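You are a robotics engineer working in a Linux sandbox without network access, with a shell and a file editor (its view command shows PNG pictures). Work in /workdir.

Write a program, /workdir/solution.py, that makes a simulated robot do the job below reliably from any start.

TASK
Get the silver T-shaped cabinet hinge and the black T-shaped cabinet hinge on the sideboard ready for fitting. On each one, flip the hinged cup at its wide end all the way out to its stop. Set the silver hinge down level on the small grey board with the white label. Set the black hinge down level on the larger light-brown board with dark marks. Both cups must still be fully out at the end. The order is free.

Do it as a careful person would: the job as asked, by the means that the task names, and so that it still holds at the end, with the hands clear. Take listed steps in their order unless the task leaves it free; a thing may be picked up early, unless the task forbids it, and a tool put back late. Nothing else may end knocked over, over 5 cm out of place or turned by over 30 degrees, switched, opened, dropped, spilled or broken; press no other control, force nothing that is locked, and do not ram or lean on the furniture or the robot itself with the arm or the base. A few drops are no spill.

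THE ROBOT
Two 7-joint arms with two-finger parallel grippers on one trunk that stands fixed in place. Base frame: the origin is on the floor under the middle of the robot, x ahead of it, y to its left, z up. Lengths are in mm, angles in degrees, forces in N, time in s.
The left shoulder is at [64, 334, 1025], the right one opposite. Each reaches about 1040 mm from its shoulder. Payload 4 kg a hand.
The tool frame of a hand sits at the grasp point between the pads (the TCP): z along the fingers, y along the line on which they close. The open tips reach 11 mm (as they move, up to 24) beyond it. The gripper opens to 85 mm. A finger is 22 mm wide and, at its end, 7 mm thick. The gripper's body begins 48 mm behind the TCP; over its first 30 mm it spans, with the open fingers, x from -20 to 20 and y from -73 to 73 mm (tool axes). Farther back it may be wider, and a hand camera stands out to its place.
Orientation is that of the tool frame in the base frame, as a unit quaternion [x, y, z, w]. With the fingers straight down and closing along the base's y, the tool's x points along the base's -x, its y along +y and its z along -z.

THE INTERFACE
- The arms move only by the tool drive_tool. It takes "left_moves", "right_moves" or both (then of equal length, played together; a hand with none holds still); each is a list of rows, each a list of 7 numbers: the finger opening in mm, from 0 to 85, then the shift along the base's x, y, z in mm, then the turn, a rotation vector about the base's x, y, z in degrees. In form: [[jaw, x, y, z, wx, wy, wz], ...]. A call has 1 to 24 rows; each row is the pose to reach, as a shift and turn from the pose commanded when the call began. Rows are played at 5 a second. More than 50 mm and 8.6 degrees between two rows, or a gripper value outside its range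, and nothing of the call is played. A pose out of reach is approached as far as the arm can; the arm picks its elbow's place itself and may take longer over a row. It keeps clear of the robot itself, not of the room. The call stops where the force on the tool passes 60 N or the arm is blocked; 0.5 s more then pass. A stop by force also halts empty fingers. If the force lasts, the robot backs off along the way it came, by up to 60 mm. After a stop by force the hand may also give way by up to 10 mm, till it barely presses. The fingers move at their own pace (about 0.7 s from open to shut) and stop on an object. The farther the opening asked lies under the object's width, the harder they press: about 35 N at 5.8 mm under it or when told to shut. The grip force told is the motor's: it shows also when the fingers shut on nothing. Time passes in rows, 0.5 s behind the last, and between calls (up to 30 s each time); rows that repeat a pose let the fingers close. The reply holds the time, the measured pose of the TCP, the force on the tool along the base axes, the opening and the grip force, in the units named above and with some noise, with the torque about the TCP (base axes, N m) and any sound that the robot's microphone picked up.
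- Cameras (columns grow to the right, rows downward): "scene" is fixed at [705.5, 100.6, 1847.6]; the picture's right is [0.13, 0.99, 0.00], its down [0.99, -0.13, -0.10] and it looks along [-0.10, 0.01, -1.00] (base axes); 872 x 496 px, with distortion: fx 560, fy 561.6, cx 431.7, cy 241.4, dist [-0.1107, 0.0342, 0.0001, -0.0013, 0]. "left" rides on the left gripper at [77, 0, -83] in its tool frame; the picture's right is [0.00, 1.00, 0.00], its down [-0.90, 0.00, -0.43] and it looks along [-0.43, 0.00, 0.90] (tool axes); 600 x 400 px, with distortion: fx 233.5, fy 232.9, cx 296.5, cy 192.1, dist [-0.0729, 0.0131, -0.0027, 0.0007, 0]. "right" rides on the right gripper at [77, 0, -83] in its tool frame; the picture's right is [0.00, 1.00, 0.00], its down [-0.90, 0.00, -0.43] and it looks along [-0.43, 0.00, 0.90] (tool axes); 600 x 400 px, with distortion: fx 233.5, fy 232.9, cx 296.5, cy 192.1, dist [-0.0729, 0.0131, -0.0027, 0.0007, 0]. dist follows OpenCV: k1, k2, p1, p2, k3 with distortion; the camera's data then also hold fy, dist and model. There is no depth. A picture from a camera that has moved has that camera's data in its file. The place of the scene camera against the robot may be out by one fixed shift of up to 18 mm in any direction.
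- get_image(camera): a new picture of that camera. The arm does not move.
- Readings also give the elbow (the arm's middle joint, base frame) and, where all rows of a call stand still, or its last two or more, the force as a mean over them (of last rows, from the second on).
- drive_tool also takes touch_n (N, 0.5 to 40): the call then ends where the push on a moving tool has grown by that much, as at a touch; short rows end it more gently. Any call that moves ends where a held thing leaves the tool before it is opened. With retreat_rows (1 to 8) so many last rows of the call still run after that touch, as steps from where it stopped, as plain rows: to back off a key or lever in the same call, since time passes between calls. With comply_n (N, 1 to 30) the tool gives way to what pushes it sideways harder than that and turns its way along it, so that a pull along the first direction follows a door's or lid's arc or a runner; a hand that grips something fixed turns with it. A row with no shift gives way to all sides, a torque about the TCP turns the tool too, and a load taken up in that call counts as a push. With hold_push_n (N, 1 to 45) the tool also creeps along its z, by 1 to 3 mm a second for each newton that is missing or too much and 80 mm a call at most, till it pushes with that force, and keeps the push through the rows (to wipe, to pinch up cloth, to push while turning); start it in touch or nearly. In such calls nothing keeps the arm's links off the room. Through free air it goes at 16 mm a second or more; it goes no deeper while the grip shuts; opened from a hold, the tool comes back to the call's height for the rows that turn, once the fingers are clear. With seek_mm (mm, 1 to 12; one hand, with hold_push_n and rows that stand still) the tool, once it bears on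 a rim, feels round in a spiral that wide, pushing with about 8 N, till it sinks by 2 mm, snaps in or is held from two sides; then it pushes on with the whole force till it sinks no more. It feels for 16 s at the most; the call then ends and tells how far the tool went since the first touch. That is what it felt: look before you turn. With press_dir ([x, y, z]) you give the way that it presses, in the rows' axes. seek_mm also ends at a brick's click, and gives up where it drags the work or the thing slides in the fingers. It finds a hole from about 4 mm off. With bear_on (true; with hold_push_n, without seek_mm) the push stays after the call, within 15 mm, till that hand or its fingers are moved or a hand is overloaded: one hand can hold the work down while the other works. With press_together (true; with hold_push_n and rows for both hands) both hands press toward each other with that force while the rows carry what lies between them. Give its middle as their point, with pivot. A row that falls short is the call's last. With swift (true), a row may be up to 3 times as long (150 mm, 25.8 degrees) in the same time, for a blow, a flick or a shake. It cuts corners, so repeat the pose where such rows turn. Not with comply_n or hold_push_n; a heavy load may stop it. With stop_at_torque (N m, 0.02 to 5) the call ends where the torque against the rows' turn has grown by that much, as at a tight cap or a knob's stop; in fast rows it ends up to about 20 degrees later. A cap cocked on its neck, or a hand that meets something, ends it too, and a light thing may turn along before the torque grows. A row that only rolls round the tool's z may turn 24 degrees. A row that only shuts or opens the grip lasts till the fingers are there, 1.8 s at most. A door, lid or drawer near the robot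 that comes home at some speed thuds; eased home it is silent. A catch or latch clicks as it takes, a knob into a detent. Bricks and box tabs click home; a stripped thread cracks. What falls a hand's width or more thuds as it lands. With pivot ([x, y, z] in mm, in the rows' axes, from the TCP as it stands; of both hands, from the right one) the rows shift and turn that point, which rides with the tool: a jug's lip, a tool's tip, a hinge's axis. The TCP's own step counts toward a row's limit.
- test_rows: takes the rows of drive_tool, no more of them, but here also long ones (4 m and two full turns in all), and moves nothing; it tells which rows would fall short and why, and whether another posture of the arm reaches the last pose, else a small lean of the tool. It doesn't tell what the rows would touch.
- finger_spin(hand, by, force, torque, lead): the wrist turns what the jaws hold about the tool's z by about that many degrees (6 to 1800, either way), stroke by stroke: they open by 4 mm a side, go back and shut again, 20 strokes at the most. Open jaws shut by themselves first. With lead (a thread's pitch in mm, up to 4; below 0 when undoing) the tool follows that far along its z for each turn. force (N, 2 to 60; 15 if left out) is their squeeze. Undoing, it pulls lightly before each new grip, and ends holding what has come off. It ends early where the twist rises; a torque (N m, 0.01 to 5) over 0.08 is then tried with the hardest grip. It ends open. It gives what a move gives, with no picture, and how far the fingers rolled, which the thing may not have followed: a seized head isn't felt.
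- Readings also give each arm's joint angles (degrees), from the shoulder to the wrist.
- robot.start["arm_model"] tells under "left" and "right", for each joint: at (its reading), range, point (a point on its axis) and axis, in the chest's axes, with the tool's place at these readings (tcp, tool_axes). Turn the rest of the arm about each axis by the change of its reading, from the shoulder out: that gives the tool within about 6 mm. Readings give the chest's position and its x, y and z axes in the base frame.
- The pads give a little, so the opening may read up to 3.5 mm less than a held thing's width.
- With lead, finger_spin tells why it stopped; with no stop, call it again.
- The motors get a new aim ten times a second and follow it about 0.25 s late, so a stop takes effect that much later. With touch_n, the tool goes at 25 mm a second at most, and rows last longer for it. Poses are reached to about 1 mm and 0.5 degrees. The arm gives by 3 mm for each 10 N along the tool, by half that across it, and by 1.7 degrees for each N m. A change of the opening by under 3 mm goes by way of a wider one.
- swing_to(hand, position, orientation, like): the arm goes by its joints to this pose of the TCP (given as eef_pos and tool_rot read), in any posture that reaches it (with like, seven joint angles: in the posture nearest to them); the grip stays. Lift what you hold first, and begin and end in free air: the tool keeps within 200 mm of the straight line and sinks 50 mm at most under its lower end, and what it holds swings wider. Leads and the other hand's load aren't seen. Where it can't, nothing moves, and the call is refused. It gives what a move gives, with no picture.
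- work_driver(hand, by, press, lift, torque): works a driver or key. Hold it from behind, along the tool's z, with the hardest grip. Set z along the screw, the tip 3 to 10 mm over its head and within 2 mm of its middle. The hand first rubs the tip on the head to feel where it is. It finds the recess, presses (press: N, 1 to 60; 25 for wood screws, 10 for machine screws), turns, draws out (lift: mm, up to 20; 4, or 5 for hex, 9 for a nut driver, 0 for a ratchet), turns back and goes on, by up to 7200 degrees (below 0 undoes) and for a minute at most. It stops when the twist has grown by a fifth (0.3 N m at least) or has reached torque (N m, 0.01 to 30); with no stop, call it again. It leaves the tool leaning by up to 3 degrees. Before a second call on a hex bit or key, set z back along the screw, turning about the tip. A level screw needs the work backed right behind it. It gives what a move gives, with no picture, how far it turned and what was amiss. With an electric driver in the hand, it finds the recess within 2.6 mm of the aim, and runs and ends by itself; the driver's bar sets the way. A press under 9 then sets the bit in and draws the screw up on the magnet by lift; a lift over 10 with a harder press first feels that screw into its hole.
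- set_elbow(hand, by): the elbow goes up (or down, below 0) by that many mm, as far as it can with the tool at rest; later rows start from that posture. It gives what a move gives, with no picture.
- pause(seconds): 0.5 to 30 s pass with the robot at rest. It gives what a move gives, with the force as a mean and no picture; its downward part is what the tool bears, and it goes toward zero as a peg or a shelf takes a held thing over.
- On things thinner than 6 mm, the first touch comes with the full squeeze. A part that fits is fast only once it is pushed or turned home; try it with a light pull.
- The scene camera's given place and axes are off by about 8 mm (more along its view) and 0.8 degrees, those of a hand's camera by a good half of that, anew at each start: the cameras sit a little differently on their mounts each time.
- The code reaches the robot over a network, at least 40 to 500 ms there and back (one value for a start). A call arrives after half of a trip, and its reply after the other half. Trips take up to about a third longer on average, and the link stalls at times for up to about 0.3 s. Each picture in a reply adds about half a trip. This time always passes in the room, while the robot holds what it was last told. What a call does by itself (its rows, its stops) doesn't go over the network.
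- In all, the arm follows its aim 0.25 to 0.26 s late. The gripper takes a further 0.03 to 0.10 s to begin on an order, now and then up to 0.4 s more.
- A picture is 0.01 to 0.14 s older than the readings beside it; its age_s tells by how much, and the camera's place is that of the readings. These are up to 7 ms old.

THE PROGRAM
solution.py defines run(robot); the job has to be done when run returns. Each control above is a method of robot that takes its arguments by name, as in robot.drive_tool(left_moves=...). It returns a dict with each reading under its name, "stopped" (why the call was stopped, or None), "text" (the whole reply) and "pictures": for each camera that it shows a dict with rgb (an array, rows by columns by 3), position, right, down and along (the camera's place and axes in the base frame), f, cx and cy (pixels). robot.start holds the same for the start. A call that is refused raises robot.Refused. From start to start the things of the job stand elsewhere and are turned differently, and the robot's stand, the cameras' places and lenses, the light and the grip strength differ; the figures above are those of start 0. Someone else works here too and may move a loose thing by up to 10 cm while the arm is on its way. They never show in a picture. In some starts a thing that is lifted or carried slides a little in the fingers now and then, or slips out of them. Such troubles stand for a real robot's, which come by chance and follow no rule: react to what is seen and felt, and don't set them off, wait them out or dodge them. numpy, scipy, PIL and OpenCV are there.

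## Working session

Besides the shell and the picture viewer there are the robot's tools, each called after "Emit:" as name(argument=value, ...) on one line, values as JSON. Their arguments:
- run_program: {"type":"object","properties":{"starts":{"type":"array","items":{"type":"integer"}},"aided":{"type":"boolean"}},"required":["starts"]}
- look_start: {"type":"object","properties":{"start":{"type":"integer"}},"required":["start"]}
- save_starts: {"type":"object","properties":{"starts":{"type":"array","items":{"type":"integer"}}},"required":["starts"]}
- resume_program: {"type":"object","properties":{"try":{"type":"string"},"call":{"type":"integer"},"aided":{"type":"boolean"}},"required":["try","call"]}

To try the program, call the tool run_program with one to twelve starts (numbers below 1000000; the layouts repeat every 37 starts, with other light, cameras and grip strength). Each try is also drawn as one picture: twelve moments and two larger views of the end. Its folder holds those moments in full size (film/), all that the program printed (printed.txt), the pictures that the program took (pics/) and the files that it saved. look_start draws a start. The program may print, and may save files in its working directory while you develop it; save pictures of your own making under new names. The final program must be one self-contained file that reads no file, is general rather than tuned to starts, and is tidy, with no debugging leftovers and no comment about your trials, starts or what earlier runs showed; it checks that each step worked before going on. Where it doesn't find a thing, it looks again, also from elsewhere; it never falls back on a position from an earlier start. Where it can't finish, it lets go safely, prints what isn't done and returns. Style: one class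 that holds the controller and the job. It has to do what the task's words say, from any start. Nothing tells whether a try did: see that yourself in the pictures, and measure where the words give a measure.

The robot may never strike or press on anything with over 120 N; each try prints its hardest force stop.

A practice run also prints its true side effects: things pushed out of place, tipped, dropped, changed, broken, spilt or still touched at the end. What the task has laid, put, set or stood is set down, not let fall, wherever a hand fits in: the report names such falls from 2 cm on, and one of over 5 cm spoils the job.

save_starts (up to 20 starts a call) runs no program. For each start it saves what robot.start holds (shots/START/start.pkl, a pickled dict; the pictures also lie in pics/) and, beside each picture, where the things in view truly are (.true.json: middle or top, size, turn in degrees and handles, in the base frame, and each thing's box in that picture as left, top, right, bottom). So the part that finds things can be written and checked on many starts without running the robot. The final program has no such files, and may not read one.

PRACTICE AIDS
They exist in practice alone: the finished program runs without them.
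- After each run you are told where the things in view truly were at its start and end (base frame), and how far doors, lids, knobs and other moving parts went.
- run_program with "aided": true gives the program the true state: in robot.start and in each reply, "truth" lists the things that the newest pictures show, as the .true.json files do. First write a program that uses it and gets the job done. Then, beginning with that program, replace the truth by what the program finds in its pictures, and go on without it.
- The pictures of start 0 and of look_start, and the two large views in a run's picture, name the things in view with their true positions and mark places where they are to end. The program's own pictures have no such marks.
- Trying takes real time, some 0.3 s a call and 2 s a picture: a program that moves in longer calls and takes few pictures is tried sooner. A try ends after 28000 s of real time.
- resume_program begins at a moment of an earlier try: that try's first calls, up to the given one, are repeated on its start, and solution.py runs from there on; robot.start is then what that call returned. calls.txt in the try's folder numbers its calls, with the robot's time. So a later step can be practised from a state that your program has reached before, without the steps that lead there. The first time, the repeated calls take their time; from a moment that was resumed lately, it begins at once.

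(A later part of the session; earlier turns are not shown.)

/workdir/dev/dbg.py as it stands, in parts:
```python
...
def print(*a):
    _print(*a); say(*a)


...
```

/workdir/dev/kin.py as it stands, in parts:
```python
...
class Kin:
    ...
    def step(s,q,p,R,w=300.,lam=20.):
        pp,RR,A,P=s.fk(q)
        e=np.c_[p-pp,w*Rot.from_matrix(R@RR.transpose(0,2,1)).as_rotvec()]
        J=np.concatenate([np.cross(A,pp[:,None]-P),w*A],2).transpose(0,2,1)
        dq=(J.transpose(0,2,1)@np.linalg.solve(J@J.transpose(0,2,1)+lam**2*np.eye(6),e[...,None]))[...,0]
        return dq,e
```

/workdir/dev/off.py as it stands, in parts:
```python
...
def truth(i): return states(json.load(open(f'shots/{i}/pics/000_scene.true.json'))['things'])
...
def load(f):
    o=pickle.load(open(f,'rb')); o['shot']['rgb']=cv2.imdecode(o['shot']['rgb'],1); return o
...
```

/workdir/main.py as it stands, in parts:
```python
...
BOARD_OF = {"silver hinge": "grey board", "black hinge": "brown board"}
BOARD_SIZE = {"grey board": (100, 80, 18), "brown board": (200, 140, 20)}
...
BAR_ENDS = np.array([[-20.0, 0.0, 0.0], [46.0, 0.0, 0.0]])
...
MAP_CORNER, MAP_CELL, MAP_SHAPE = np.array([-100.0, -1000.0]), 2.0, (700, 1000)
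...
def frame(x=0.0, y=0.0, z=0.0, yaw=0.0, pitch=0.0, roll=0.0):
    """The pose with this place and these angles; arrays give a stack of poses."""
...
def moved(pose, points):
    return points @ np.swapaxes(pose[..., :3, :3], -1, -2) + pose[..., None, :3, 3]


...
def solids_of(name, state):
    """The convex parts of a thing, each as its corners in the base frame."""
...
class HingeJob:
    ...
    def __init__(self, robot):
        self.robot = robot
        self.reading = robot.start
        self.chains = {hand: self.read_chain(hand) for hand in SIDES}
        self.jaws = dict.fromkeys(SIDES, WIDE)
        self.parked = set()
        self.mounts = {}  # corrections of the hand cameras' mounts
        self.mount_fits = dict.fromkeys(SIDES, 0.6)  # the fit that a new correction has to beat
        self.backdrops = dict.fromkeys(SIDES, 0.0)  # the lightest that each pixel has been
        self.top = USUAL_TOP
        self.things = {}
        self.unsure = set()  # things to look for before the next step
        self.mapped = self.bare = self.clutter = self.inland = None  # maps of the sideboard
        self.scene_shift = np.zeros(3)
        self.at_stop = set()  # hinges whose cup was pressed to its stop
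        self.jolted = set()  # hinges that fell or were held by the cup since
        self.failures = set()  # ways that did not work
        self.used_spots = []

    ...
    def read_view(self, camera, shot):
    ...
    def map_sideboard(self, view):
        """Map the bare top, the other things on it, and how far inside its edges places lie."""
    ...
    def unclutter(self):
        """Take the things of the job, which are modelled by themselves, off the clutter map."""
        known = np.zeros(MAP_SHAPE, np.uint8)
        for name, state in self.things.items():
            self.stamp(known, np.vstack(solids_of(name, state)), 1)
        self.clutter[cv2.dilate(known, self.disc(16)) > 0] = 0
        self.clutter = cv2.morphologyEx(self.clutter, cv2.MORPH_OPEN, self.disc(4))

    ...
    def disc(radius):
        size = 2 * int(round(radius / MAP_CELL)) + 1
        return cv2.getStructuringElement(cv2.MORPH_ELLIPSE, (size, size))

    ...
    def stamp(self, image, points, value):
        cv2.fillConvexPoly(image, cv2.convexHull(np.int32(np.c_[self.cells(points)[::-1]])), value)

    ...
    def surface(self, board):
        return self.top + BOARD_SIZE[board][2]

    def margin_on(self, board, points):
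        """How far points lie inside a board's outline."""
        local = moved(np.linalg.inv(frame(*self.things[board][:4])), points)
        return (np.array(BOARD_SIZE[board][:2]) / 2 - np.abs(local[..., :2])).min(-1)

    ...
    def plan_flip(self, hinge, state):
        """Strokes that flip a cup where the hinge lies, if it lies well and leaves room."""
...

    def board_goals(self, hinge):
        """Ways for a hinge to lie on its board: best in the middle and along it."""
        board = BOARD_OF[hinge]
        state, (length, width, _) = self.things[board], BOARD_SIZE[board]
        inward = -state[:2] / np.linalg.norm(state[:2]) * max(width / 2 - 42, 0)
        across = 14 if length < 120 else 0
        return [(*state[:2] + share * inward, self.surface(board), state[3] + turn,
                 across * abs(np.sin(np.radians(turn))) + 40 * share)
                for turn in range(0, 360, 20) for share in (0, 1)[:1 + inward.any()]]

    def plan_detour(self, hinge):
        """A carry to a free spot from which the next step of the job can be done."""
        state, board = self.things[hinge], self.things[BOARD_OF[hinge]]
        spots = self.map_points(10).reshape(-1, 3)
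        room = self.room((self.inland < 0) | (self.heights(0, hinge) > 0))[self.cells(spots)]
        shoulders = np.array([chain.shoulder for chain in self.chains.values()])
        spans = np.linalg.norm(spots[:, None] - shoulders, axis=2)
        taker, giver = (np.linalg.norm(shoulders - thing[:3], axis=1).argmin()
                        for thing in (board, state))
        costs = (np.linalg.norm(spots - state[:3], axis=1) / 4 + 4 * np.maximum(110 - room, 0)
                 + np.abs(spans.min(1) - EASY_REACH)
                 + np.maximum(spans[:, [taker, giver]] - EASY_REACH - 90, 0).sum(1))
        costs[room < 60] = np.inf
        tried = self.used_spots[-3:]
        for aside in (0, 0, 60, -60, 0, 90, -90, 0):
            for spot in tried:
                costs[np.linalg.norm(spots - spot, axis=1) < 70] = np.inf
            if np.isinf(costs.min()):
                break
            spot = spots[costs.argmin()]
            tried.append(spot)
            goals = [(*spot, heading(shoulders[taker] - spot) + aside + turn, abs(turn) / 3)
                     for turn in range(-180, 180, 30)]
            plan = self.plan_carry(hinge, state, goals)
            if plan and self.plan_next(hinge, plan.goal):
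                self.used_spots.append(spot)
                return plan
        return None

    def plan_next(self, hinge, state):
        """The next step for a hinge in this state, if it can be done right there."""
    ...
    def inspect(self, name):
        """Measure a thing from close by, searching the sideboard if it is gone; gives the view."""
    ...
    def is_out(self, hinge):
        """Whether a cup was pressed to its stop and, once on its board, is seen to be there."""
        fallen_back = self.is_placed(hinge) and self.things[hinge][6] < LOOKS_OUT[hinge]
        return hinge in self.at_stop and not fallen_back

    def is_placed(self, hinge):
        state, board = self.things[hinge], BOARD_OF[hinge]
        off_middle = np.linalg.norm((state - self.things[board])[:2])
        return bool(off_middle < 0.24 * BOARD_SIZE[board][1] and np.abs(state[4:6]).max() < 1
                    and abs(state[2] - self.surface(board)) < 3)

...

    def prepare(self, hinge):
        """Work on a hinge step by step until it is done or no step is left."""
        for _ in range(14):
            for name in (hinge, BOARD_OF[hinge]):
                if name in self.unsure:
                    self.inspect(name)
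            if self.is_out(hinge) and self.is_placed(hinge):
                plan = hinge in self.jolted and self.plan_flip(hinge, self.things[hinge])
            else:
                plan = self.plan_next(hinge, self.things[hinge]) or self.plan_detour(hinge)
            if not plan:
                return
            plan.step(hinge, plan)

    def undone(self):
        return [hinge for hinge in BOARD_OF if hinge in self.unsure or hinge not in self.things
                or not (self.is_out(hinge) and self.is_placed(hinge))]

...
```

View /tmp/ends.png

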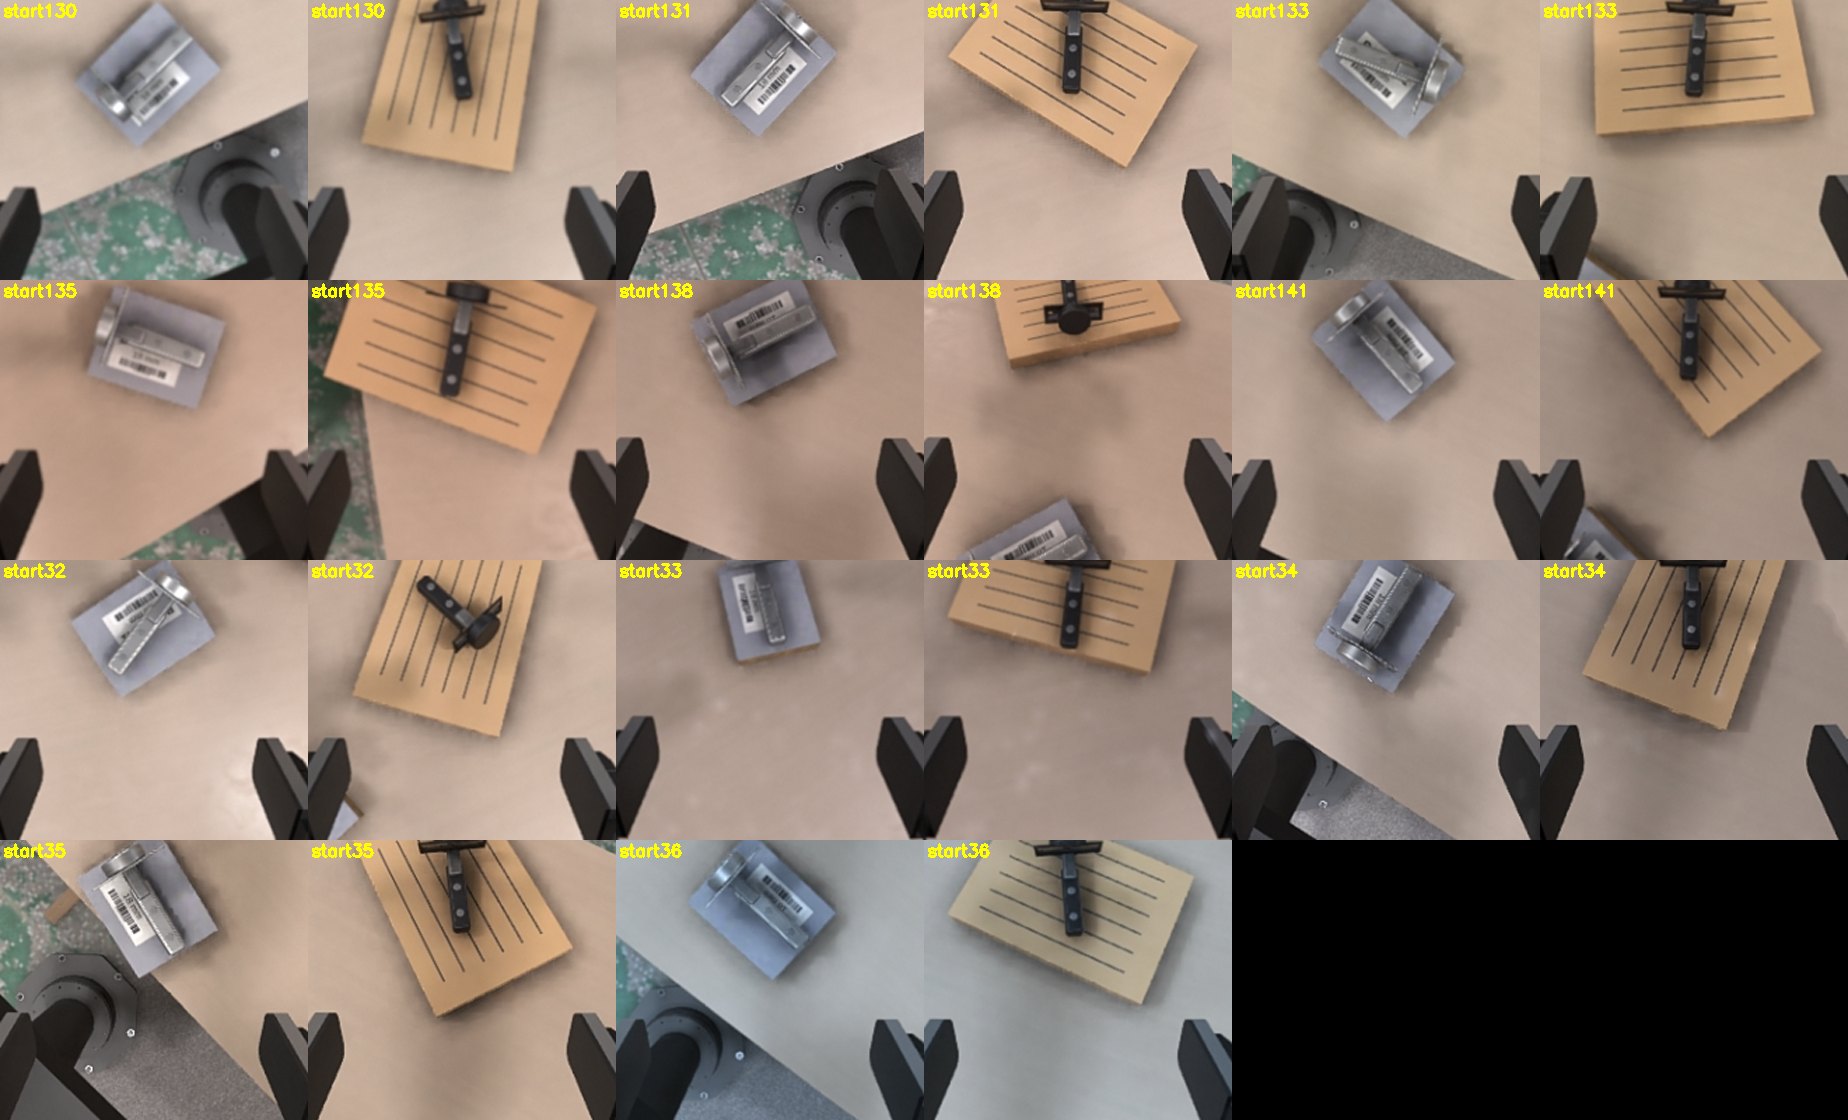

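```bash
cd /workdir; cat dev/off.py; grep -l "plan_next\|plan_detour" dev/t*.py; ls shots | tr '\n' ' '; cat dev/dbg.py | head -80
```

```text
import sys,pickle,json,time; sys.path.insert(0,'.')
import main
from main import *
np.set_printoptions(precision=2,suppress=True,linewidth=200)
class R:
    class Refused(Exception): pass
def job(i):
    r=R(); r.start=pickle.load(open(f'shots/{i}/start.pkl','rb')); return HingeJob(r)
def states(things):
    out={}
    hs=[t for t in things if t['name']=='cup hinge']
    cups=[t for t in things if t['name']=='cup hinge cup']
    for t in things:
        c=t['centre']
        if t['name']=='board coupon': out['grey board']=np.array([c[0],c[1],c[2]-9,t['yaw'],0,0,0.])
        if t['name']=='rough beech front': out['brown board']=np.array([c[0],c[1],c[2]-10,t['yaw'],0,0,0.])
    for n,t,cu in zip(('silver hinge','black hinge'),hs,cups):
        c=np.array(t['centre']); a=np.radians(t['yaw'])
        out[n]=np.array([c[0]-13*np.cos(a),c[1]-13*np.sin(a),c[2]-7,t['yaw'],0,0,cu['now']])
    return out
def truth(i): return states(json.load(open(f'shots/{i}/pics/000_scene.true.json'))['things'])
def draw(img,view,name,state,col=(0,255,0),s=1):
    so=solids_of(name,state); w,d=outline(view,so,2.0)
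    for p in pixels(view,w@np.vstack(so)): cv2.circle(img,(int((p[0]+.5)*s*16),int((p[1]+.5)*s*16)),8,col,-1,cv2.LINE_AA,4)
def load(f):
    o=pickle.load(open(f,'rb')); o['shot']['rgb']=cv2.imdecode(o['shot']['rgb'],1); return o
def grid(ims,c):
    while len(ims)%c: ims.append(ims[0]*0)
    return np.vstack([np.hstack(ims[k:k+c]) for k in range(0,len(ims),c)])
_J={}
def replay(f):
    """job and view as they were at this shot"""
    import os
    d=os.path.dirname(f); o=load(f)
    if d not in _J:
        j=job(0); s=load(d+'/shot01.pkl'); j.map_sideboard(j.read_view('scene',s['shot'])); _J[d]=j
    j=_J[d]; j.reading=o['reading']; j.top=o['top']; j.mounts=dict(o['mounts']); j.mount_fits=dict.fromkeys(SIDES,1); j.scene_shift=o['shift']; j.things=dict(o['things'])
    return j,j.read_view(o['camera'],o['shot']),o
def crop(o,v,p,half=100,S=3,img=None):
    img=o['shot']['rgb'][...,::-1] if img is None else img
    c=pixels(v,np.array([p]))[0].astype(int)
    im=cv2.copyMakeBorder(img,400,400,400,400,0)[c[1]+400-half:c[1]+400+half,c[0]+400-half:c[0]+400+half]
    return cv2.resize(im,None,fx=S,fy=S,interpolation=cv2.INTER_CUBIC)
dev/t18.py
dev/t22.py
dev/t8.py
0 1 10 11 12 13 14 15 16 17 18 19 2 3 4 5 6 7 8 9 

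# ---- development wrapper ----
import pickle, time, traceback
np.set_printoptions(precision=1, suppress=True, linewidth=200)


def true_states(things, known):
    out = {}
    cups = [t for t in things if t['name'] == 'cup hinge cup']
    for t in things:
        c = np.array(t['centre'], float)
        if t['name'] == 'board coupon': out['grey board'] = np.array([c[0], c[1], c[2] - 9, t['yaw'], 0, 0, 0.])
        if t['name'] == 'rough beech front': out['brown board'] = np.array([c[0], c[1], c[2] - 10, t['yaw'], 0, 0, 0.])
    hs = [t for t in things if t['name'] == 'cup hinge']
    for k, t in enumerate(hs):
        c = np.array(t['centre'], float); a = np.radians(t['yaw'])
        cu = [u for u in cups if np.linalg.norm(np.array(u['pivot']) - c) < 47]
        st = np.array([c[0] - 13 * np.cos(a), c[1] - 13 * np.sin(a), c[2] - 7, t['yaw'], t['tilt'], 0, cu[0]['now'] if cu else np.nan])
        n = list(BOARD_OF)[k] if len(hs) == 2 else min(BOARD_OF, key=lambda n: np.linalg.norm(known[n][:2] - c[:2]) if n in known else 1e9)
        out[n] = st
    return out


CRUTCH = False
DROPS = 0
SIDE = False
LEAN = True
RNG = np.random.default_rng()


LOG = open('log.txt', 'w', buffering=1)
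_print = print


def say(*a):
    _print(*a, file=LOG)


def print(*a):
    _print(*a); say(*a)


class Spy:
    def __init__(self, robot):
        self._r = robot; self.start = robot.start; self.Refused = robot.Refused; self.last_shot = None; self.n = 0

    def __getattr__(self, name):
        f = getattr(self._r, name)
        def call(**kw):
            self.n += 1
            try:
                o = f(**kw)
            except self._r.Refused as e:
                say(f'   !! #{self.n} {name} refused: {str(e)[:200]}'); raise
            if name == 'get_image': self.last_shot = o
            elif name == 'test_rows':
                if 'fall short' in o['text']: say(f'   !! #{self.n} test_rows:', o['text'][:300].replace('\n', ' '))
            else:
                extra = [l for l in o['text'].split('\n') if l and not l.startswith(('left_', 'right_', 'chest', 't:'))]
                odd = [l for l in extra if any(w in l for w in ('reach', 'sound', 'thud', 'left the', 'slip', 'blocked'))]
                if (o['stopped'] and 'as much as was asked' not in o['stopped']) or odd:
                    say(f'   !! #{self.n} {name} t={o["t"]}', str(o['stopped'])[:70], [l[:80] for l in odd if not l.startswith('stopped')])
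            return o
        return call


class Dev(HingeJob):
    shots = 0
    truth = {}

    def log(self, *a):
        say(f'[{self.reading["t"]:6.1f} #{self.robot.n}]', *a)

    def picture(self, camera):
        view = super().picture(camera)
        o = self.robot.last_shot; shot = dict(o['pictures'][camera])
        self.truth = true_states(o.get('truth') or [], self.things)
        shot['rgb'] = cv2.imencode('.png', shot['rgb'])[1]
        self.shots += 1
```

```bash
cd /workdir; cat dev/t22.py; cat dev/t18.py | head -60; ls runs | tr '\n' ' '; ls runs/027_start33
```

```text
from dev.off import *
import glob,multiprocessing as mp
cv2.setNumThreads(1)
FS=sorted(glob.glob('runs/01[0-3]_*/shot01.pkl')+glob.glob('runs/009_*/shot01.pkl'))
def setup(f):
    import os
    d=os.path.dirname(f); i=int(d.split('start')[1])%37
    j=job(i); j.map_sideboard(j.read_view('scene',load(f)['shot'])); j.things=dict(load(d+'/shot02.pkl')['things'])
    known = np.zeros(MAP_SHAPE, np.uint8)
    for name, state in j.things.items(): j.stamp(known, np.vstack(solids_of(name, state)), 1)
    j.clutter[cv2.dilate(known, j.disc(16)) > 0] = 0
    j.clutter = cv2.morphologyEx(j.clutter, cv2.MORPH_OPEN, j.disc(4)); j.things={}
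    return j
def layout(seed):
    rng=np.random.default_rng(seed); j=setup(FS[seed%len(FS)]); S=np.array([c.shoulder for c in j.chains.values()])
    for n in ('brown board','grey board','silver hinge','black hinge'):
        h=j.heights(12)
        while True:
            s=np.array([rng.uniform(200,1000),rng.uniform(-420,800),920,rng.uniform(-180,180),0,0,0])
            d=np.linalg.norm((S-s[:3])[:,:2],axis=1).min(); P=np.vstack(solids_of(n,s))
            m=np.zeros(MAP_SHAPE,np.uint8); j.stamp(m,P,1)
            if 270<d<(915 if n in BOARD_SIZE else 830) and j.inland[j.cells(P)].min()>-3 and not (h[m>0]>0).any(): break
        j.things[n]=s
        if seed>=1000 and n in BOARD_OF: s[6]=100; j.at_stop.add(n)
    return j
def f(seed):
    j=layout(seed); out=[]; t0=time.time(); bad=[]
    T={k:v.copy() for k,v in j.things.items()}
    for n in THINGS:
        if j.plan_look(j.things[n][:3]) is None: bad.append('look '+n)
    for h in list(BOARD_OF)*2:
        for k in range(6):
            if j.is_out(h) and j.is_placed(h): break
            st=j.things[h]; p=j.plan_next(h,st); kind='C'
            if p is None: p=j.plan_detour(h); kind='D'
            if p is None: out.append('X'); break
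            if hasattr(p,'goal'): j.things[h]=p.goal
            else: st[6]=100; j.at_stop.add(h); kind='F'
            out.append(kind)
        out.append(' ')
    if j.undone() or bad: return f"{seed} {''.join(out)} {bad} "+' '.join(f"{n[:3]}{j.things[n][[0,1,3]].round()}" for n in THINGS)
    return ''.join(out).strip()
if __name__=='__main__':
    from collections import Counter
    with mp.Pool(2) as p: R=p.map(f,range(int(sys.argv[1]),int(sys.argv[2])) if len(sys.argv)==3 else [int(a) for a in sys.argv[1:]],chunksize=1)
    print(Counter(w for r in R if len(r)<30 for w in r.split()))
    for r in R:
        if len(r)>=30: print(r)
from dev.off import *
d=sys.argv[1]; 
o1=load(d+'/shot01.pkl'); j=job(int(sys.argv[2])); v=j.read_view('scene',o1['shot']); j.map_sideboard(v)
o=load(d+'/shot%s.pkl'%sys.argv[3]); j.things=dict(load(d+'/shot02.pkl')['things'])
known = np.zeros(MAP_SHAPE, np.uint8)
for name, state in j.things.items(): j.stamp(known, np.vstack(solids_of(name, state)), 1)
j.clutter[cv2.dilate(known, j.disc(16)) > 0] = 0
j.clutter = cv2.morphologyEx(j.clutter, cv2.MORPH_OPEN, j.disc(4))
j.things=dict(o['things']); j.top=o['top']; j.scene_shift=o['shift']; j.reading=o['reading']
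h=j.heights(0); im=np.dstack([j.bare*120,(j.inland>0)*80,np.clip(h*5,0,255)]).astype(np.uint8)
a=cv2.resize(im,None,fx=0.872,fy=0.872); cv2.imwrite('v.png',np.vstack([o1['shot']['rgb'][...,::-1],a]))
n='black hinge'; print(j.things[n], j.inland[j.cells(j.things[n][:3])]); print(j.plan_flip(n,j.things[n]) is None, len(j.grips_on(n,j.things[n])), j.plan_detour(n) is None)
ch=j.choose
def choose(options,fits=lambda o:True):
    r=ch(options,fits); 
    if options:
        P=np.array([o.path for o in options]); s=[]
        for hand in SIDES:
            st=j.stretch(hand,P).max(1); s.append((round(st.min(),2),int(np.isfinite(j.strain(hand,j.postures(hand,P[:,0],0),P)).sum())))
    print('  choose',len(options),options and options[0].step.__name__,options and options[0].path[-3][:3,3],options and s,r is not None); return r
j.choose=choose
j.plan_flip(n,j.things[n]); j.plan_detour(n)
print({h:(c.shoulder,c.at) for h,c in j.chains.items()})
002_start0 003_start0 004_start0 005_start0 006_start0 007_start0 008_start0 009_start1 009_start2 009_start3 009_start4 010_start10 010_start11 010_start12 010_start5 010_start6 010_start7 010_start8 010_start9 011_start13 011_start14 011_start15 011_start16 011_start17 011_start18 012_start13 012_start14 012_start15 012_start16 012_start19 012_start38 012_start39 012_start40 013_start41 013_start42 013_start43 013_start44 013_start45 013_start46 013_start47 013_start55 014_start40 014_start47 014_start50 014_start54 015_start48 015_start49 015_start51 015_start52 015_start53 015_start56 015_start74 015_start75 016_start52 017_start52 018_start13 018_start41 018_start48 018_start51 018_start52 018_start74 019_start51 019_start76 019_start77 019_start78 019_start79 019_start80 019_start81 019_start82 020_start79 020_start83 020_start84 020_start85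 020_start86 020_start87 020_start88 020_start89 021_start20 021_start21 021_start22 021_start23 021_start24 021_start25 022_start26 022_start27 022_start28 022_start29 022_start30 022_start31 023_start27 024_start111 024_start112 024_start113 024_start114 025_start115 025_start116 026_start130 026_start131 026_start133 026_start135 026_start138 026_start141 027_start32 027_start33 027_start34 027_start35 027_start36 calls.txt
film
film.png
pics
printed.txt
solution.py
```

Emit:
save_starts(starts=[20,21,22,23,24,25,26,27,28,29,30,31,32,33,34,35,36])

```text
shots/20: start.pkl, pics/000_scene.true.json, pics/000_right.true.json, pics/000_left.true.json
shots/21: start.pkl, pics/000_scene.true.json, pics/000_right.true.json, pics/000_left.true.json
shots/22: start.pkl, pics/000_scene.true.json, pics/000_right.true.json, pics/000_left.true.json
shots/23: start.pkl, pics/000_scene.true.json, pics/000_right.true.json, pics/000_left.true.json
shots/24: start.pkl, pics/000_scene.true.json, pics/000_right.true.json, pics/000_left.true.json
shots/25: start.pkl, pics/000_scene.true.json, pics/000_right.true.json, pics/000_left.true.json
shots/26: start.pkl, pics/000_scene.true.json, pics/000_right.true.json, pics/000_left.true.json
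shots/27: start.pkl, pics/000_scene.true.json, pics/000_right.true.json, pics/000_left.true.json
shots/28: start.pkl, pics/000_scene.true.json, pics/000_right.true.json, pics/000_left.true.json
shots/29: start.pkl, pics/000_scene.true.json, pics/000_right.true.json, pics/000_left.true.json
shots/30: start.pkl, pics/000_scene.true.json, pics/000_right.true.json, pics/000_left.true.json
shots/31: start.pkl, pics/000_scene.true.json, pics/000_right.true.json, pics/000_left.true.json
shots/32: start.pkl, pics/000_scene.true.json, pics/000_right.true.json, pics/000_left.true.json
shots/33: start.pkl, pics/000_scene.true.json, pics/000_right.true.json, pics/000_left.true.json
shots/34: start.pkl, pics/000_scene.true.json, pics/000_right.true.json, pics/000_left.true.json
shots/35: start.pkl, pics/000_scene.true.json, pics/000_right.true.json, pics/000_left.true.json
shots/36: start.pkl, pics/000_scene.true.json, pics/000_right.true.json, pics/000_left.true.json
```

```bash
cd /workdir; cat runs/027_start33/pics/005_scene.json; python3 - <<'EOF'
import pickle
s=pickle.load(open('shots/33/start.pkl','rb'))
print({k:(v if k!='rgb' else v.shape) for k,v in s['pictures']['scene'].items()})
EOF
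```

```text
{"position": [765.2, -303.9, 1887.9], "right": [0.9607, 0.2776, 0.0], "down": [0.2654, -0.9183, -0.2939], "along": [-0.0816, 0.2824, -0.9558], "f": 616.8, "cx": 431.7, "cy": 241.4, "fy": 618.6, "dist": [-0.1107, 0.0342, 0.0001, -0.0013, 0], "model": "radial", "age_s": 0.035}{'position': array([ 765.2, -303.9, 1887.9]), 'right': array([0.9607, 0.2776, 0.    ]), 'down': array([ 0.2654, -0.9183, -0.2939]), 'along': array([-0.0816,  0.2824, -0.9558]), 'f': 616.8, 'cx': 431.7, 'cy': 241.4, 'fy': 618.6, 'dist': array([-1.107e-01,  3.420e-02,  1.000e-04, -1.300e-03,  0.000e+00]), 'model': 'radial', 'age_s': 0.024, 'rgb': (496, 872, 3)}
```

```bash
cd /workdir; cat > dev/t52.py <<'EOF'
# planning only, on all layouts (with jitter): where the black hinge ends on its board
from dev.off import *
import glob, multiprocessing as mp
cv2.setNumThreads(1)
RUN={}
for d in sorted(glob.glob('runs/01*_start*')+glob.glob('runs/009*')+glob.glob('runs/02*_start*')):
    ps=sorted(glob.glob(d+'/pics/00[2-9]_scene.png'))
    if ps: RUN[int(d.split('start')[1])%37]=ps[0]
def setup(i):
    j=job(i); T=truth(i)
    if i in RUN:
        shot={k:np.array(v) if isinstance(v,list) else v for k,v in json.load(open(RUN[i][:-3]+'json')).items()}
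        shot['rgb']=cv2.imread(RUN[i])[...,::-1].copy()
    else: shot=j.robot.start['pictures']['scene']
    v=j.read_view('scene',shot); j.map_sideboard(v); j.things=T
    known=np.zeros(MAP_SHAPE,np.uint8)
    for n,s in T.items(): j.stamp(known,np.vstack(solids_of(n,s)),1)
    j.clutter[cv2.dilate(known,j.disc(36))>0]=0; j.unclutter()
    return j
def f(a):
    i,seed=a
    try: j=setup(i)
    except Exception as e: return f'{i} setup {e!r}'
    if len(j.things)<4: return f'{i} truth lacks'
    if seed:
        rng=np.random.default_rng(seed*100+i); j.things['black hinge'][3]=rng.uniform(-180,180)
    out=[]
    for h in list(BOARD_OF)*2:
        for k in range(6):
            if j.is_out(h) and j.is_placed(h): break
            st=j.things[h]; p=j.plan_next(h,st); kind='C'
            if p is None: p=j.plan_detour(h); kind='D'
            if p is None: out.append('X'); break
            if hasattr(p,'goal'): j.things[h]=p.goal
            else: st[6]=100; j.at_stop.add(h); kind='F'
            out.append(kind)
        out.append(' ')
    s=j.things['black hinge']; b=j.things['brown board']
    mid=moved(frame(*s[:6]),np.array([[13.,0,0]]))[0]
    return f"{i} {seed} {''.join(out).strip():10s} board {b[:2].round()} off {np.linalg.norm((s-b)[:2]):.0f} bar {np.linalg.norm((mid-b[:3])[:2]):.0f} margin {j.margin_on('brown board',moved(frame(*s[:6]),BAR_ENDS)).min():.0f} reflip {j.plan_flip('black hinge',s) is not None}"
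if __name__=='__main__':
    with mp.Pool(2) as p:
        for r in p.imap(f,[(i,s) for s in map(int,sys.argv[1:]) for i in range(37)]): print(r,flush=True)
EOF
export OMP_NUM_THREADS=1 OPENBLAS_NUM_THREADS=1; time python3 -m dev.t52 0
```

```text
0 0 FC DFC     board [785. 295.] off 0 bar 13 margin 54 reflip False
1 0 FC FC      board [ 847. -190.] off 0 bar 13 margin 54 reflip False
2 0 DFC DFC    board [710. 192.] off 0 bar 13 margin 54 reflip True
3 0 DFC FC     board [ 912. -155.] off 0 bar 13 margin 40 reflip False
4 0 DFC FC     board [750. 228.] off 0 bar 13 margin 25 reflip False
5 0 DFC FC     board [ 928. -223.] off 0 bar 13 margin 54 reflip False
6 0 FC DFC     board [ 836. -123.] off 0 bar 13 margin 25 reflip False
7 0 FC DFC     board [ 789. -118.] off 0 bar 13 margin 54 reflip False
8 0 FC FC      board [882.  42.] off 0 bar 13 margin 30 reflip False
9 0 FC DFC     board [792. 117.] off 0 bar 13 margin 30 reflip False
10 0 FC FC      board [664. 736.] off 0 bar 13 margin 30 reflip True
11 0 DFC FC     board [693. 212.] off 0 bar 13 margin 40 reflip True
12 0 FC DFC     board [ 888. -112.] off 0 bar 13 margin 25 reflip False
13 0 FC FC      board [845. -73.] off 0 bar 13 margin 25 reflip False
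14 0 FC FC      board [793. 145.] off 0 bar 13 margin 25 reflip False
15 0 DFC FC     board [659.  30.] off 0 bar 13 margin 54 reflip True
16 0 FC DFC     board [ 822. -334.] off 0 bar 13 margin 40 reflip False
17 0 FC DFC     board [ 779. -107.] off 0 bar 13 margin 30 reflip False
18 0 DFC DFC    board [ 940. -118.] off 0 bar 13 margin 30 reflip False
19 0 FC FC      board [837.  74.] off 0 bar 13 margin 54 reflip False
20 0 DFC FC     board [941.  58.] off 0 bar 13 margin 30 reflip False
21 0 DFC FC     board [ 978. -135.] off 0 bar 13 margin 54 reflip False
22 0 DFC FC     board [886. -88.] off 0 bar 13 margin 25 reflip False
23 0 FC FC      board [ 870. -157.] off 0 bar 13 margin 40 reflip False
24 0 FC DFC     board [808. 255.] off 0 bar 13 margin 25 reflip False
25 0 DFC DFC    board [ 843. -120.] off 0 bar 13 margin 40 reflip False
26 0 FC FC      board [917. 222.] off 0 bar 13 margin 54 reflip False
27 0 FC FC      board [994.   5.] off 28 bar 17 margin 28 reflip False
28 0 FC FC      board [776. 161.] off 0 bar 13 margin 25 reflip True
29 0 DFC DFC    board [954.  96.] off 0 bar 13 margin 40 reflip False
30 0 FC FC      board [936. -38.] off 28 bar 40 margin 16 reflip False
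31 0 FC FC      board [887. -22.] off 0 bar 13 margin 25 reflip False
32 0 FC FC      board [907. -33.] off 0 bar 13 margin 30 reflip False
33 0 FC FDC     board [1005.  102.] off 28 bar 40 margin 2 reflip False
34 0 FC FC      board [856.  16.] off 0 bar 13 margin 54 reflip False
35 0 DFC FC     board [879. 114.] off 0 bar 13 margin 54 reflip False
36 0 FC DFC     board [879. -49.] off 0 bar 13 margin 25 reflip False
real	2m2.271s
user	3m56.153s
sys	0m3.158s
```

```bash
cd /workdir; python3 - <<'EOF'
s=open('main.py').read()
old=s[s.index('    def board_goals(self, hinge):'):s.index('    def plan_detour(self, hinge):')]
new='''    def board_goals(self, hinge):
        """Ways for a hinge to lie with all its bar on its board: best in the middle and along it."""
        board = BOARD_OF[hinge]
        state, (length, width, _) = self.things[board], BOARD_SIZE[board]
        inward = -state[:2] / np.linalg.norm(state[:2]) * max(width / 2 - 42, 0)
        across, goals = 14 if length < 120 else 0, []
        for turn, share in product(range(0, 360, 20), (0, 0.5, 1) if inward.any() else (0,)):
            goal = (*state[:2] + share * inward, self.surface(board), state[3] + turn)
            if not share or self.margin_on(board, moved(frame(*goal), BAR_ENDS)).min() > 8:
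                goals.append((*goal, across * abs(np.sin(np.radians(turn))) + 100 * share ** 2))
        return goals

'''
open('main.py','w').write(s.replace(old,new))
EOF
sed -i 's/for i in range(37)\]/for i in eval(os.environ.get("L","range(37)"))]/; s/^import glob, multi/import os, glob, multi/' dev/t52.py
export OMP_NUM_THREADS=1 OPENBLAS_NUM_THREADS=1; time L="[27,30,33,21,29,20]" python3 -m dev.t52 0 1 2 3 4 5
```

```text
27 0 FC FC      board [994.   5.] off 28 bar 17 margin 28 reflip False
30 0 FC FC      board [936. -38.] off 0 bar 13 margin 30 reflip False
33 0 FC FDC     board [1005.  102.] off 14 bar 26 margin 13 reflip False
21 0 DFC FC     board [ 978. -135.] off 0 bar 13 margin 54 reflip False
29 0 DFC DFC    board [954.  96.] off 0 bar 13 margin 40 reflip False
20 0 DFC FC     board [941.  58.] off 0 bar 13 margin 30 reflip False
27 1 FC FDC     board [994.   5.] off 28 bar 17 margin 28 reflip False
30 1 FC FC      board [936. -38.] off 0 bar 13 margin 30 reflip False
33 1 FC FC      board [1005.  102.] off 14 bar 26 margin 13 reflip False
21 1 DFC FC     board [ 978. -135.] off 0 bar 13 margin 54 reflip False
29 1 DFC DFC    board [954.  96.] off 0 bar 13 margin 40 reflip False
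20 1 DFC FC     board [941.  58.] off 0 bar 13 margin 30 reflip False
27 2 FC FC      board [994.   5.] off 28 bar 17 margin 28 reflip False
30 2 FC FC      board [936. -38.] off 0 bar 13 margin 40 reflip False
33 2 FC FDC     board [1005.  102.] off 14 bar 26 margin 13 reflip False
21 2 DFC FC     board [ 978. -135.] off 0 bar 13 margin 54 reflip False
29 2 DFC DFC    board [954.  96.] off 0 bar 13 margin 40 reflip False
20 2 DFC FC     board [941.  58.] off 0 bar 13 margin 30 reflip False
27 3 FC FC      board [994.   5.] off 28 bar 17 margin 28 reflip False
30 3 FC DFC     board [936. -38.] off 0 bar 13 margin 30 reflip False
33 3 FC FC      board [1005.  102.] off 14 bar 26 margin 13 reflip False
21 3 DFC FC     board [ 978. -135.] off 0 bar 13 margin 54 reflip False
29 3 DFC DFC    board [954.  96.] off 0 bar 13 margin 40 reflip False
20 3 DFC DFC    board [941.  58.] off 0 bar 13 margin 30 reflip False
27 4 FC FDC     board [994.   5.] off 28 bar 17 margin 28 reflip False
30 4 FC FC      board [936. -38.] off 0 bar 13 margin 40 reflip False
33 4 FC FC      board [1005.  102.] off 14 bar 6 margin 36 reflip False
21 4 DFC FC     board [ 978. -135.] off 0 bar 13 margin 54 reflip False
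29 4 DFC FC     board [954.  96.] off 0 bar 13 margin 40 reflip False
20 4 DFC FC     board [941.  58.] off 0 bar 13 margin 30 reflip False
27 5 FC FC      board [994.   5.] off 28 bar 17 margin 28 reflip False
30 5 FC DFC     board [936. -38.] off 0 bar 13 margin 30 reflip False
33 5 FC FDC     board [1005.  102.] off 14 bar 26 margin 13 reflip False
21 5 DFC FC     board [ 978. -135.] off 0 bar 13 margin 54 reflip False
29 5 DFC DFC    board [954.  96.] off 0 bar 13 margin 40 reflip False
20 5 DFC FC     board [941.  58.] off 0 bar 13 margin 30 reflip False
real	2m57.377s
user	5m37.317s
sys	0m4.185s
```

```bash
cd /workdir; python3 - <<'EOF'
s=open('main.py').read()
old=s[s.index('    def board_goals(self, hinge):'):s.index('    def plan_detour(self, hinge):')]
new='''    def board_goals(self, hinge):
        """Ways for a hinge to lie on its board: best in the middle and along it."""
        board = BOARD_OF[hinge]
        state, (length, width, _) = self.things[board], BOARD_SIZE[board]
        inward = -state[:2] / np.linalg.norm(state[:2]) * max(width / 2 - 42, 0)
        across, goals = 14 if length < 120 else 0, []
        for turn, share in product(range(0, 360, 20), (0, 0.5, 1) if inward.any() else (0,)):
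            goal = (*state[:2] + share * inward, self.surface(board), state[3] + turn)
            at_edge = self.margin_on(board, moved(frame(*goal), BAR_ENDS)).min() < 8
            off_middle = share ** 2 * (200 if at_edge else 100)
            goals.append((*goal, across * abs(np.sin(np.radians(turn))) + off_middle))
        return goals

'''
open('main.py','w').write(s.replace(old,new))
EOF
cat > dev/t53.py <<'EOF'
from dev.off import *
import glob
for d in sorted(glob.glob('runs/01[2-9]_*')+glob.glob('runs/02[0-5]_*')):
    seq={n:[] for n in BOARD_OF}
    for f in sorted(glob.glob(d+'/shot*.pkl'),key=lambda f:int(f.split('shot')[-1][:-4])):
        o=pickle.load(open(f,'rb'))
        for n in BOARD_OF:
            if n in o['truth'] and np.isfinite(o['truth'][n][6]): seq[n].append(o['truth'][n][6])
    for n,s in seq.items():
        s=np.array(s); k=np.flatnonzero(s>99.5)
        if len(k):
            t=s[k[0]:]; t=t[t>5]
            if t.min()<99.5: print(d,n,[float(v) for i,v in enumerate(t) if i==0 or abs(v-t[i-1])>0.25])
EOF
python3 -m dev.t53; grep -c slipped runs/0[12]*/printed.txt | grep -v ':0'
```

```text
runs/012_start13 silver hinge [100.0, 98.8]
runs/012_start14 black hinge [100.0, 99.5, 99.5]
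runs/012_start15 black hinge [100.0, 99.3, 98.3]
runs/012_start16 silver hinge [100.0, 98.5, 99.2]
runs/012_start16 black hinge [100.0, 99.2]
runs/012_start19 silver hinge [100.0, 98.9]
runs/012_start38 silver hinge [100.0, 99.5]
runs/012_start39 black hinge [100.0, 99.6, 99.3]
runs/012_start40 silver hinge [100.0, 99.2, 97.7, 100.0]
runs/012_start40 black hinge [100.0, 99.6, 98.9]
runs/013_start41 silver hinge [100.0, 99.1, 100.0]
runs/013_start43 silver hinge [100.0, 98.6, 100.0]
runs/013_start46 silver hinge [100.0, 98.6, 100.0]
runs/013_start47 silver hinge [100.0, 99.1, 100.0]
runs/014_start47 black hinge [100.0, 99.4]
runs/019_start82 silver hinge [100.0, 99.0, 99.7]
runs/019_start82 black hinge [100.0, 99.1]
runs/020_start89 black hinge [100.0, 98.8, 100.0]
runs/025_start116 black hinge [100.0, 97.9, 97.4]
runs/022_start27/printed.txt:5
runs/022_start29/printed.txt:1
runs/022_start31/printed.txt:1
runs/024_start111/printed.txt:2
runs/024_start112/printed.txt:2
runs/024_start113/printed.txt:3
runs/024_start114/printed.txt:2
runs/025_start115/printed.txt:6
runs/025_start116/printed.txt:6
runs/026_start130/printed.txt:1
```

```bash
cd /workdir; python3 - <<'EOF'
s=open('main.py').read()
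old=s[s.index('    def prepare(self, hinge):'):s.index('    def undone(self):')]
new='''    def prepare(self, hinge):
        """Work on a hinge step by step until it is done or no step is left."""
        for _ in range(20):
            for name in (hinge, BOARD_OF[hinge]):
                if name in self.unsure:
                    self.inspect(name)
            plan = hinge in self.jolted and self.plan_flip(hinge, self.things[hinge])
            if not plan and hinge in self.undone():
                plan = self.plan_next(hinge, self.things[hinge]) or self.plan_detour(hinge)
            if not plan:
                return
            plan.step(hinge, plan)

'''
s=s.replace(old,new)
s=s.replace("self.jolted = set()  # hinges that fell or were held by the cup since","self.jolted = set()  # hinges to press again: they fell or were held by the cup since")
open('main.py','w').write(s)
EOF
diff dev/main_v8.py main.py; awk 'length>100' main.py | wc -l; cp main.py dev/main_v9.py; cp main.py solution.py
export OMP_NUM_THREADS=1 OPENBLAS_NUM_THREADS=1; time python3 -m dev.t52 0 | awk '{print}' | grep -v "off 0 bar 13"
```

```text
353c353
<         self.jolted = set()  # hinges that fell or were held by the cup since
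---
>         self.jolted = set()  # hinges to press again: they fell or were held by the cup since
1018,1021c1018,1024
<         across = 14 if length < 120 else 0
<         return [(*state[:2] + share * inward, self.surface(board), state[3] + turn,
<                  across * abs(np.sin(np.radians(turn))) + 40 * share)
<                 for turn in range(0, 360, 20) for share in (0, 1)[:1 + inward.any()]]
---
>         across, goals = 14 if length < 120 else 0, []
>         for turn, share in product(range(0, 360, 20), (0, 0.5, 1) if inward.any() else (0,)):
>             goal = (*state[:2] + share * inward, self.surface(board), state[3] + turn)
>             at_edge = self.margin_on(board, moved(frame(*goal), BAR_ENDS)).min() < 8
>             off_middle = share ** 2 * (200 if at_edge else 100)
>             goals.append((*goal, across * abs(np.sin(np.radians(turn))) + off_middle))
>         return goals
1293c1296
<         for _ in range(14):
---
>         for _ in range(20):
1297,1299c1300,1301
<             if self.is_out(hinge) and self.is_placed(hinge):
<                 plan = hinge in self.jolted and self.plan_flip(hinge, self.things[hinge])
<             else:
---
>             plan = hinge in self.jolted and self.plan_flip(hinge, self.things[hinge])
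>             if not plan and hinge in self.undone():
0
27 0 FC FC      board [994.   5.] off 28 bar 17 margin 28 reflip False
33 0 FC FDC     board [1005.  102.] off 14 bar 26 margin 13 reflip False
real	2m49.518s
user	5m26.212s
sys	0m3.732s
```

Emit:
run_program(starts=[27,33,113,115])

```text
start 27: the program ran to its end; ended at 383 s after 160 calls; force stops 0; side effects: none; picture: runs/029_start27/film.png
truly, at the start (base frame, mm): cup hinge cup middle [686.0, 162.0, 927.0], turned to -0.0 degrees (shut 0.0, open 100.0); cup hinge middle [688.0, 109.0, 927.0], turned -88.0 degrees; board coupon middle [704.0, -63.0, 929.0], turned 140.0 degrees; cup hinge cup middle [540.0, -147.0, 927.0], turned to -0.0 degrees (shut 0.0, open 100.0); cup hinge middle [588.0, -169.0, 927.0], turned -25.0 degrees; rough beech front middle [994.0, 5.0, 930.0], turned -53.0 degrees
truly, at the end (base frame, mm): cup hinge cup middle [676.0, -40.0, 962.0], turned to 100.0 degrees (shut 0.0, open 100.0); cup hinge middle [714.0, -71.0, 945.0], turned -40.0 degrees; board coupon middle [704.0, -63.0, 929.0], turned 140.0 degrees; cup hinge cup middle [934.0, -12.0, 964.0], turned to 100.0 degrees (shut 0.0, open 100.0); cup hinge middle [978.0, 10.0, 947.0], turned 27.0 degrees; rough beech front middle [994.0, 5.0, 930.0], turned -53.0 degrees
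truly, parts that move: cup hinge cup turns from 0 (shut) to 100 (open) degrees: -0 at the start, -0 to -0 on the way, -0 at the end; cup hinge cup turns from 0 (shut) to 100 (open) degrees: -0 at the start, -0 to -0 on the way, -0 at the end; left case latch turns from 0 (shut) to 100 (open) degrees: 100 at the start, 100 to 100 on the way, 100 at the end; cup hinge cup turns from 0 (shut) to 100 (open) degrees: -0 at the start, -0 to 100 on the way, 100 at the end; cup hinge cup turns from 0 (shut) to 100 (open) degrees: 37.4 at the start, 37.4 to 37.4 on the way, 37.4 at the end; cup hinge cup turns from 0 (shut) to 100 (open) degrees: 75 at the start, 75 to 75 on the way, 75 at the end; cup hinge cup turns from 0 (shut) to 100 (open) degrees: 75 at the start, 75 to 75 on the way, 75 at the end; cup hinge cup turns from 0 (shut) to 100 (open) degrees: 75.2 at the start, 75.2 to 75.2 on the way, 75.2 at the end
The right hand missed its grip.

start 33: the program ran to its end; ended at 337 s after 167 calls; force stops 0; side effects: none; picture: runs/029_start33/film.png
truly, at the start (base frame, mm): cup hinge cup middle [551.0, -54.0, 927.0], turned to -0.0 degrees (shut 0.0, open 100.0); cup hinge middle [544.0, -107.0, 927.0], turned -97.0 degrees; board coupon middle [796.0, -125.0, 929.0], turned 162.0 degrees; cup hinge cup middle [678.0, -237.0, 927.0], turned to -0.0 degrees (shut 0.0, open 100.0); cup hinge middle [632.0, -263.0, 927.0], turned -150.0 degrees; rough beech front middle [1005.0, 102.0, 930.0], turned 60.0 degrees; left case latch middle [637.0, -547.0, 934.0], turned to 100.0 degrees (shut 0.0, open 100.0)
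truly, at the end (base frame, mm): cup hinge cup middle [833.0, -138.0, 962.0], turned to 100.0 degrees (shut 0.0, open 100.0); cup hinge middle [786.0, -122.0, 945.0], turned 162.0 degrees; board coupon middle [796.0, -125.0, 929.0], turned 162.0 degrees; cup hinge cup middle [1027.0, 87.0, 964.0], turned to 100.0 degrees (shut 0.0, open 100.0); cup hinge middle [981.0, 104.0, 947.0], turned 160.0 degrees; rough beech front middle [1005.0, 102.0, 930.0], turned 60.0 degrees
truly, parts that move: cup hinge cup turns from 0 (shut) to 100 (open) degrees: -0 at the start, -0 to -0 on the way, 0 at the end; cup hinge cup turns from 0 (shut) to 100 (open) degrees: -0 at the start, -0 to -0 on the way, -0 at the end; left case latch turns from 0 (shut) to 100 (open) degrees: 100 at the start, 100 to 100 on the way, 100 at the end; cup hinge cup turns from 0 (shut) to 100 (open) degrees: 35.4 at the start, 35.4 to 35.5 on the way, 35.5 at the end; cup hinge cup turns from 0 (shut) to 100 (open) degrees: 35.5 at the start, 35.5 to 35.5 on the way, 35.5 at the end; cup hinge cup turns from 0 (shut) to 100 (open) degrees: 72.5 at the start, 72.5 to 72.5 on the way, 72.5 at the end; cup hinge cup turns from 0 (shut) to 100 (open) degrees: 72.5 at the start, 72.5 to 100 on the way, 100 at the end; cup hinge cup turns from 0 (shut) to 100 (open) degrees: 72.5 at the start, 72.5 to 72.5 on the way, 72.5 at the end

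start 113: the program ran to its end; ended at 308 s after 148 calls; force stops 0; side effects: none; picture: runs/029_start113/film.png
truly, at the start (base frame, mm): cup hinge cup middle [587.0, 340.0, 927.0], turned to -0.0 degrees (shut 0.0, open 100.0); cup hinge middle [633.0, 314.0, 927.0], turned -30.0 degrees; board coupon middle [580.0, -54.0, 929.0], turned 60.0 degrees; cup hinge cup middle [671.0, 74.0, 927.0], turned to -0.0 degrees (shut 0.0, open 100.0); cup hinge middle [625.0, 48.0, 927.0], turned -150.0 degrees; rough beech front middle [710.0, 192.0, 930.0], turned -3.0 degrees
truly, at the end (base frame, mm): cup hinge cup middle [588.0, -16.0, 962.0], turned to 100.0 degrees (shut 0.0, open 100.0); cup hinge middle [578.0, -64.0, 945.0], turned -101.0 degrees; board coupon middle [580.0, -54.0, 929.0], turned 60.0 degrees; cup hinge cup middle [745.0, 177.0, 964.0], turned to 100.0 degrees (shut 0.0, open 100.0); cup hinge middle [699.0, 196.0, 947.0], turned 157.0 degrees; rough beech front middle [710.0, 192.0, 930.0], turned -3.0 degrees
truly, parts that move: cup hinge cup turns from 0 (shut) to 100 (open) degrees: -0 at the start, -0 to -0 on the way, -0 at the end; cup hinge cup turns from 0 (shut) to 100 (open) degrees: -0 at the start, -0 to -0 on the way, -0 at the end; left case latch turns from 0 (shut) to 100 (open) degrees: 100 at the start, 100 to 100 on the way, 100 at the end; cup hinge cup turns from 0 (shut) to 100 (open) degrees: -0 at the start, -0 to -0 on the way, -0 at the end; cup hinge cup turns from 0 (shut) to 100 (open) degrees: 36.8 at the start, 36.8 to 36.8 on the way, 36.8 at the end; cup hinge cup turns from 0 (shut) to 100 (open) degrees: 36.8 at the start, 36.8 to 36.8 on the way, 36.8 at the end; cup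 hinge cup turns from 0 (shut) to 100 (open) degrees: 73.7 at the start, 73.7 to 74 on the way, 74 at the end; cup hinge cup turns from 0 (shut) to 100 (open) degrees: 74 at the start, 74 to 74 on the way, 74 at the end

start 115: the program ran to its end; ended at 345 s after 152 calls; force stops 0; side effects: none; picture: runs/029_start115/film.png
truly, at the start (base frame, mm): cup hinge cup middle [450.0, 506.0, 927.0], turned to -0.0 degrees (shut 0.0, open 100.0); cup hinge middle [491.0, 473.0, 927.0], turned -38.0 degrees; board coupon middle [517.0, 372.0, 929.0], turned -165.0 degrees; cup hinge cup middle [506.0, 198.0, 927.0], turned to -0.0 degrees (shut 0.0, open 100.0); cup hinge middle [492.0, 147.0, 927.0], turned -105.0 degrees; rough beech front middle [750.0, 228.0, 930.0], turned 101.0 degrees; left case latch middle [587.0, -297.0, 934.0], turned to 100.0 degrees (shut 0.0, open 100.0)
truly, at the end (base frame, mm): cup hinge cup middle [485.0, 361.0, 962.0], turned to 100.0 degrees (shut 0.0, open 100.0); cup hinge middle [533.0, 374.0, 945.0], turned 14.0 degrees; board coupon middle [517.0, 372.0, 929.0], turned -165.0 degrees; cup hinge cup middle [718.0, 252.0, 964.0], turned to 100.0 degrees (shut 0.0, open 100.0); cup hinge middle [756.0, 221.0, 947.0], turned -39.0 degrees; rough beech front middle [750.0, 228.0, 930.0], turned 101.0 degrees
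truly, parts that move: cup hinge cup turns from 0 (shut) to 100 (open) degrees: -0 at the start, -0 to -0 on the way, -0 at the end; cup hinge cup turns from 0 (shut) to 100 (open) degrees: -0 at the start, -0 to -0 on the way, -0 at the end; left case latch turns from 0 (shut) to 100 (open) degrees: 100 at the start, 100 to 100 on the way, 100 at the end; cup hinge cup turns from 0 (shut) to 100 (open) degrees: -0 at the start, -0 to -0 on the way, -0 at the end; cup hinge cup turns from 0 (shut) to 100 (open) degrees: -0 at the start, -0 to -0 on the way, -0 at the end; cup hinge cup turns from 0 (shut) to 100 (open) degrees: 37.1 at the start, 37.1 to 37.2 on the way, 37.2 at the end; cup hinge cup turns from 0 (shut) to 100 (open) degrees: 74.1 at the start, 74.1 to 74.1 on the way, 74.1 at the end; cup hinge cup turns from 0 (shut) to 100 (open) degrees: 74.3 at the start, 74.3 to 74.3 on the way, 74.3 at the end
The left hand missed its grip.
```

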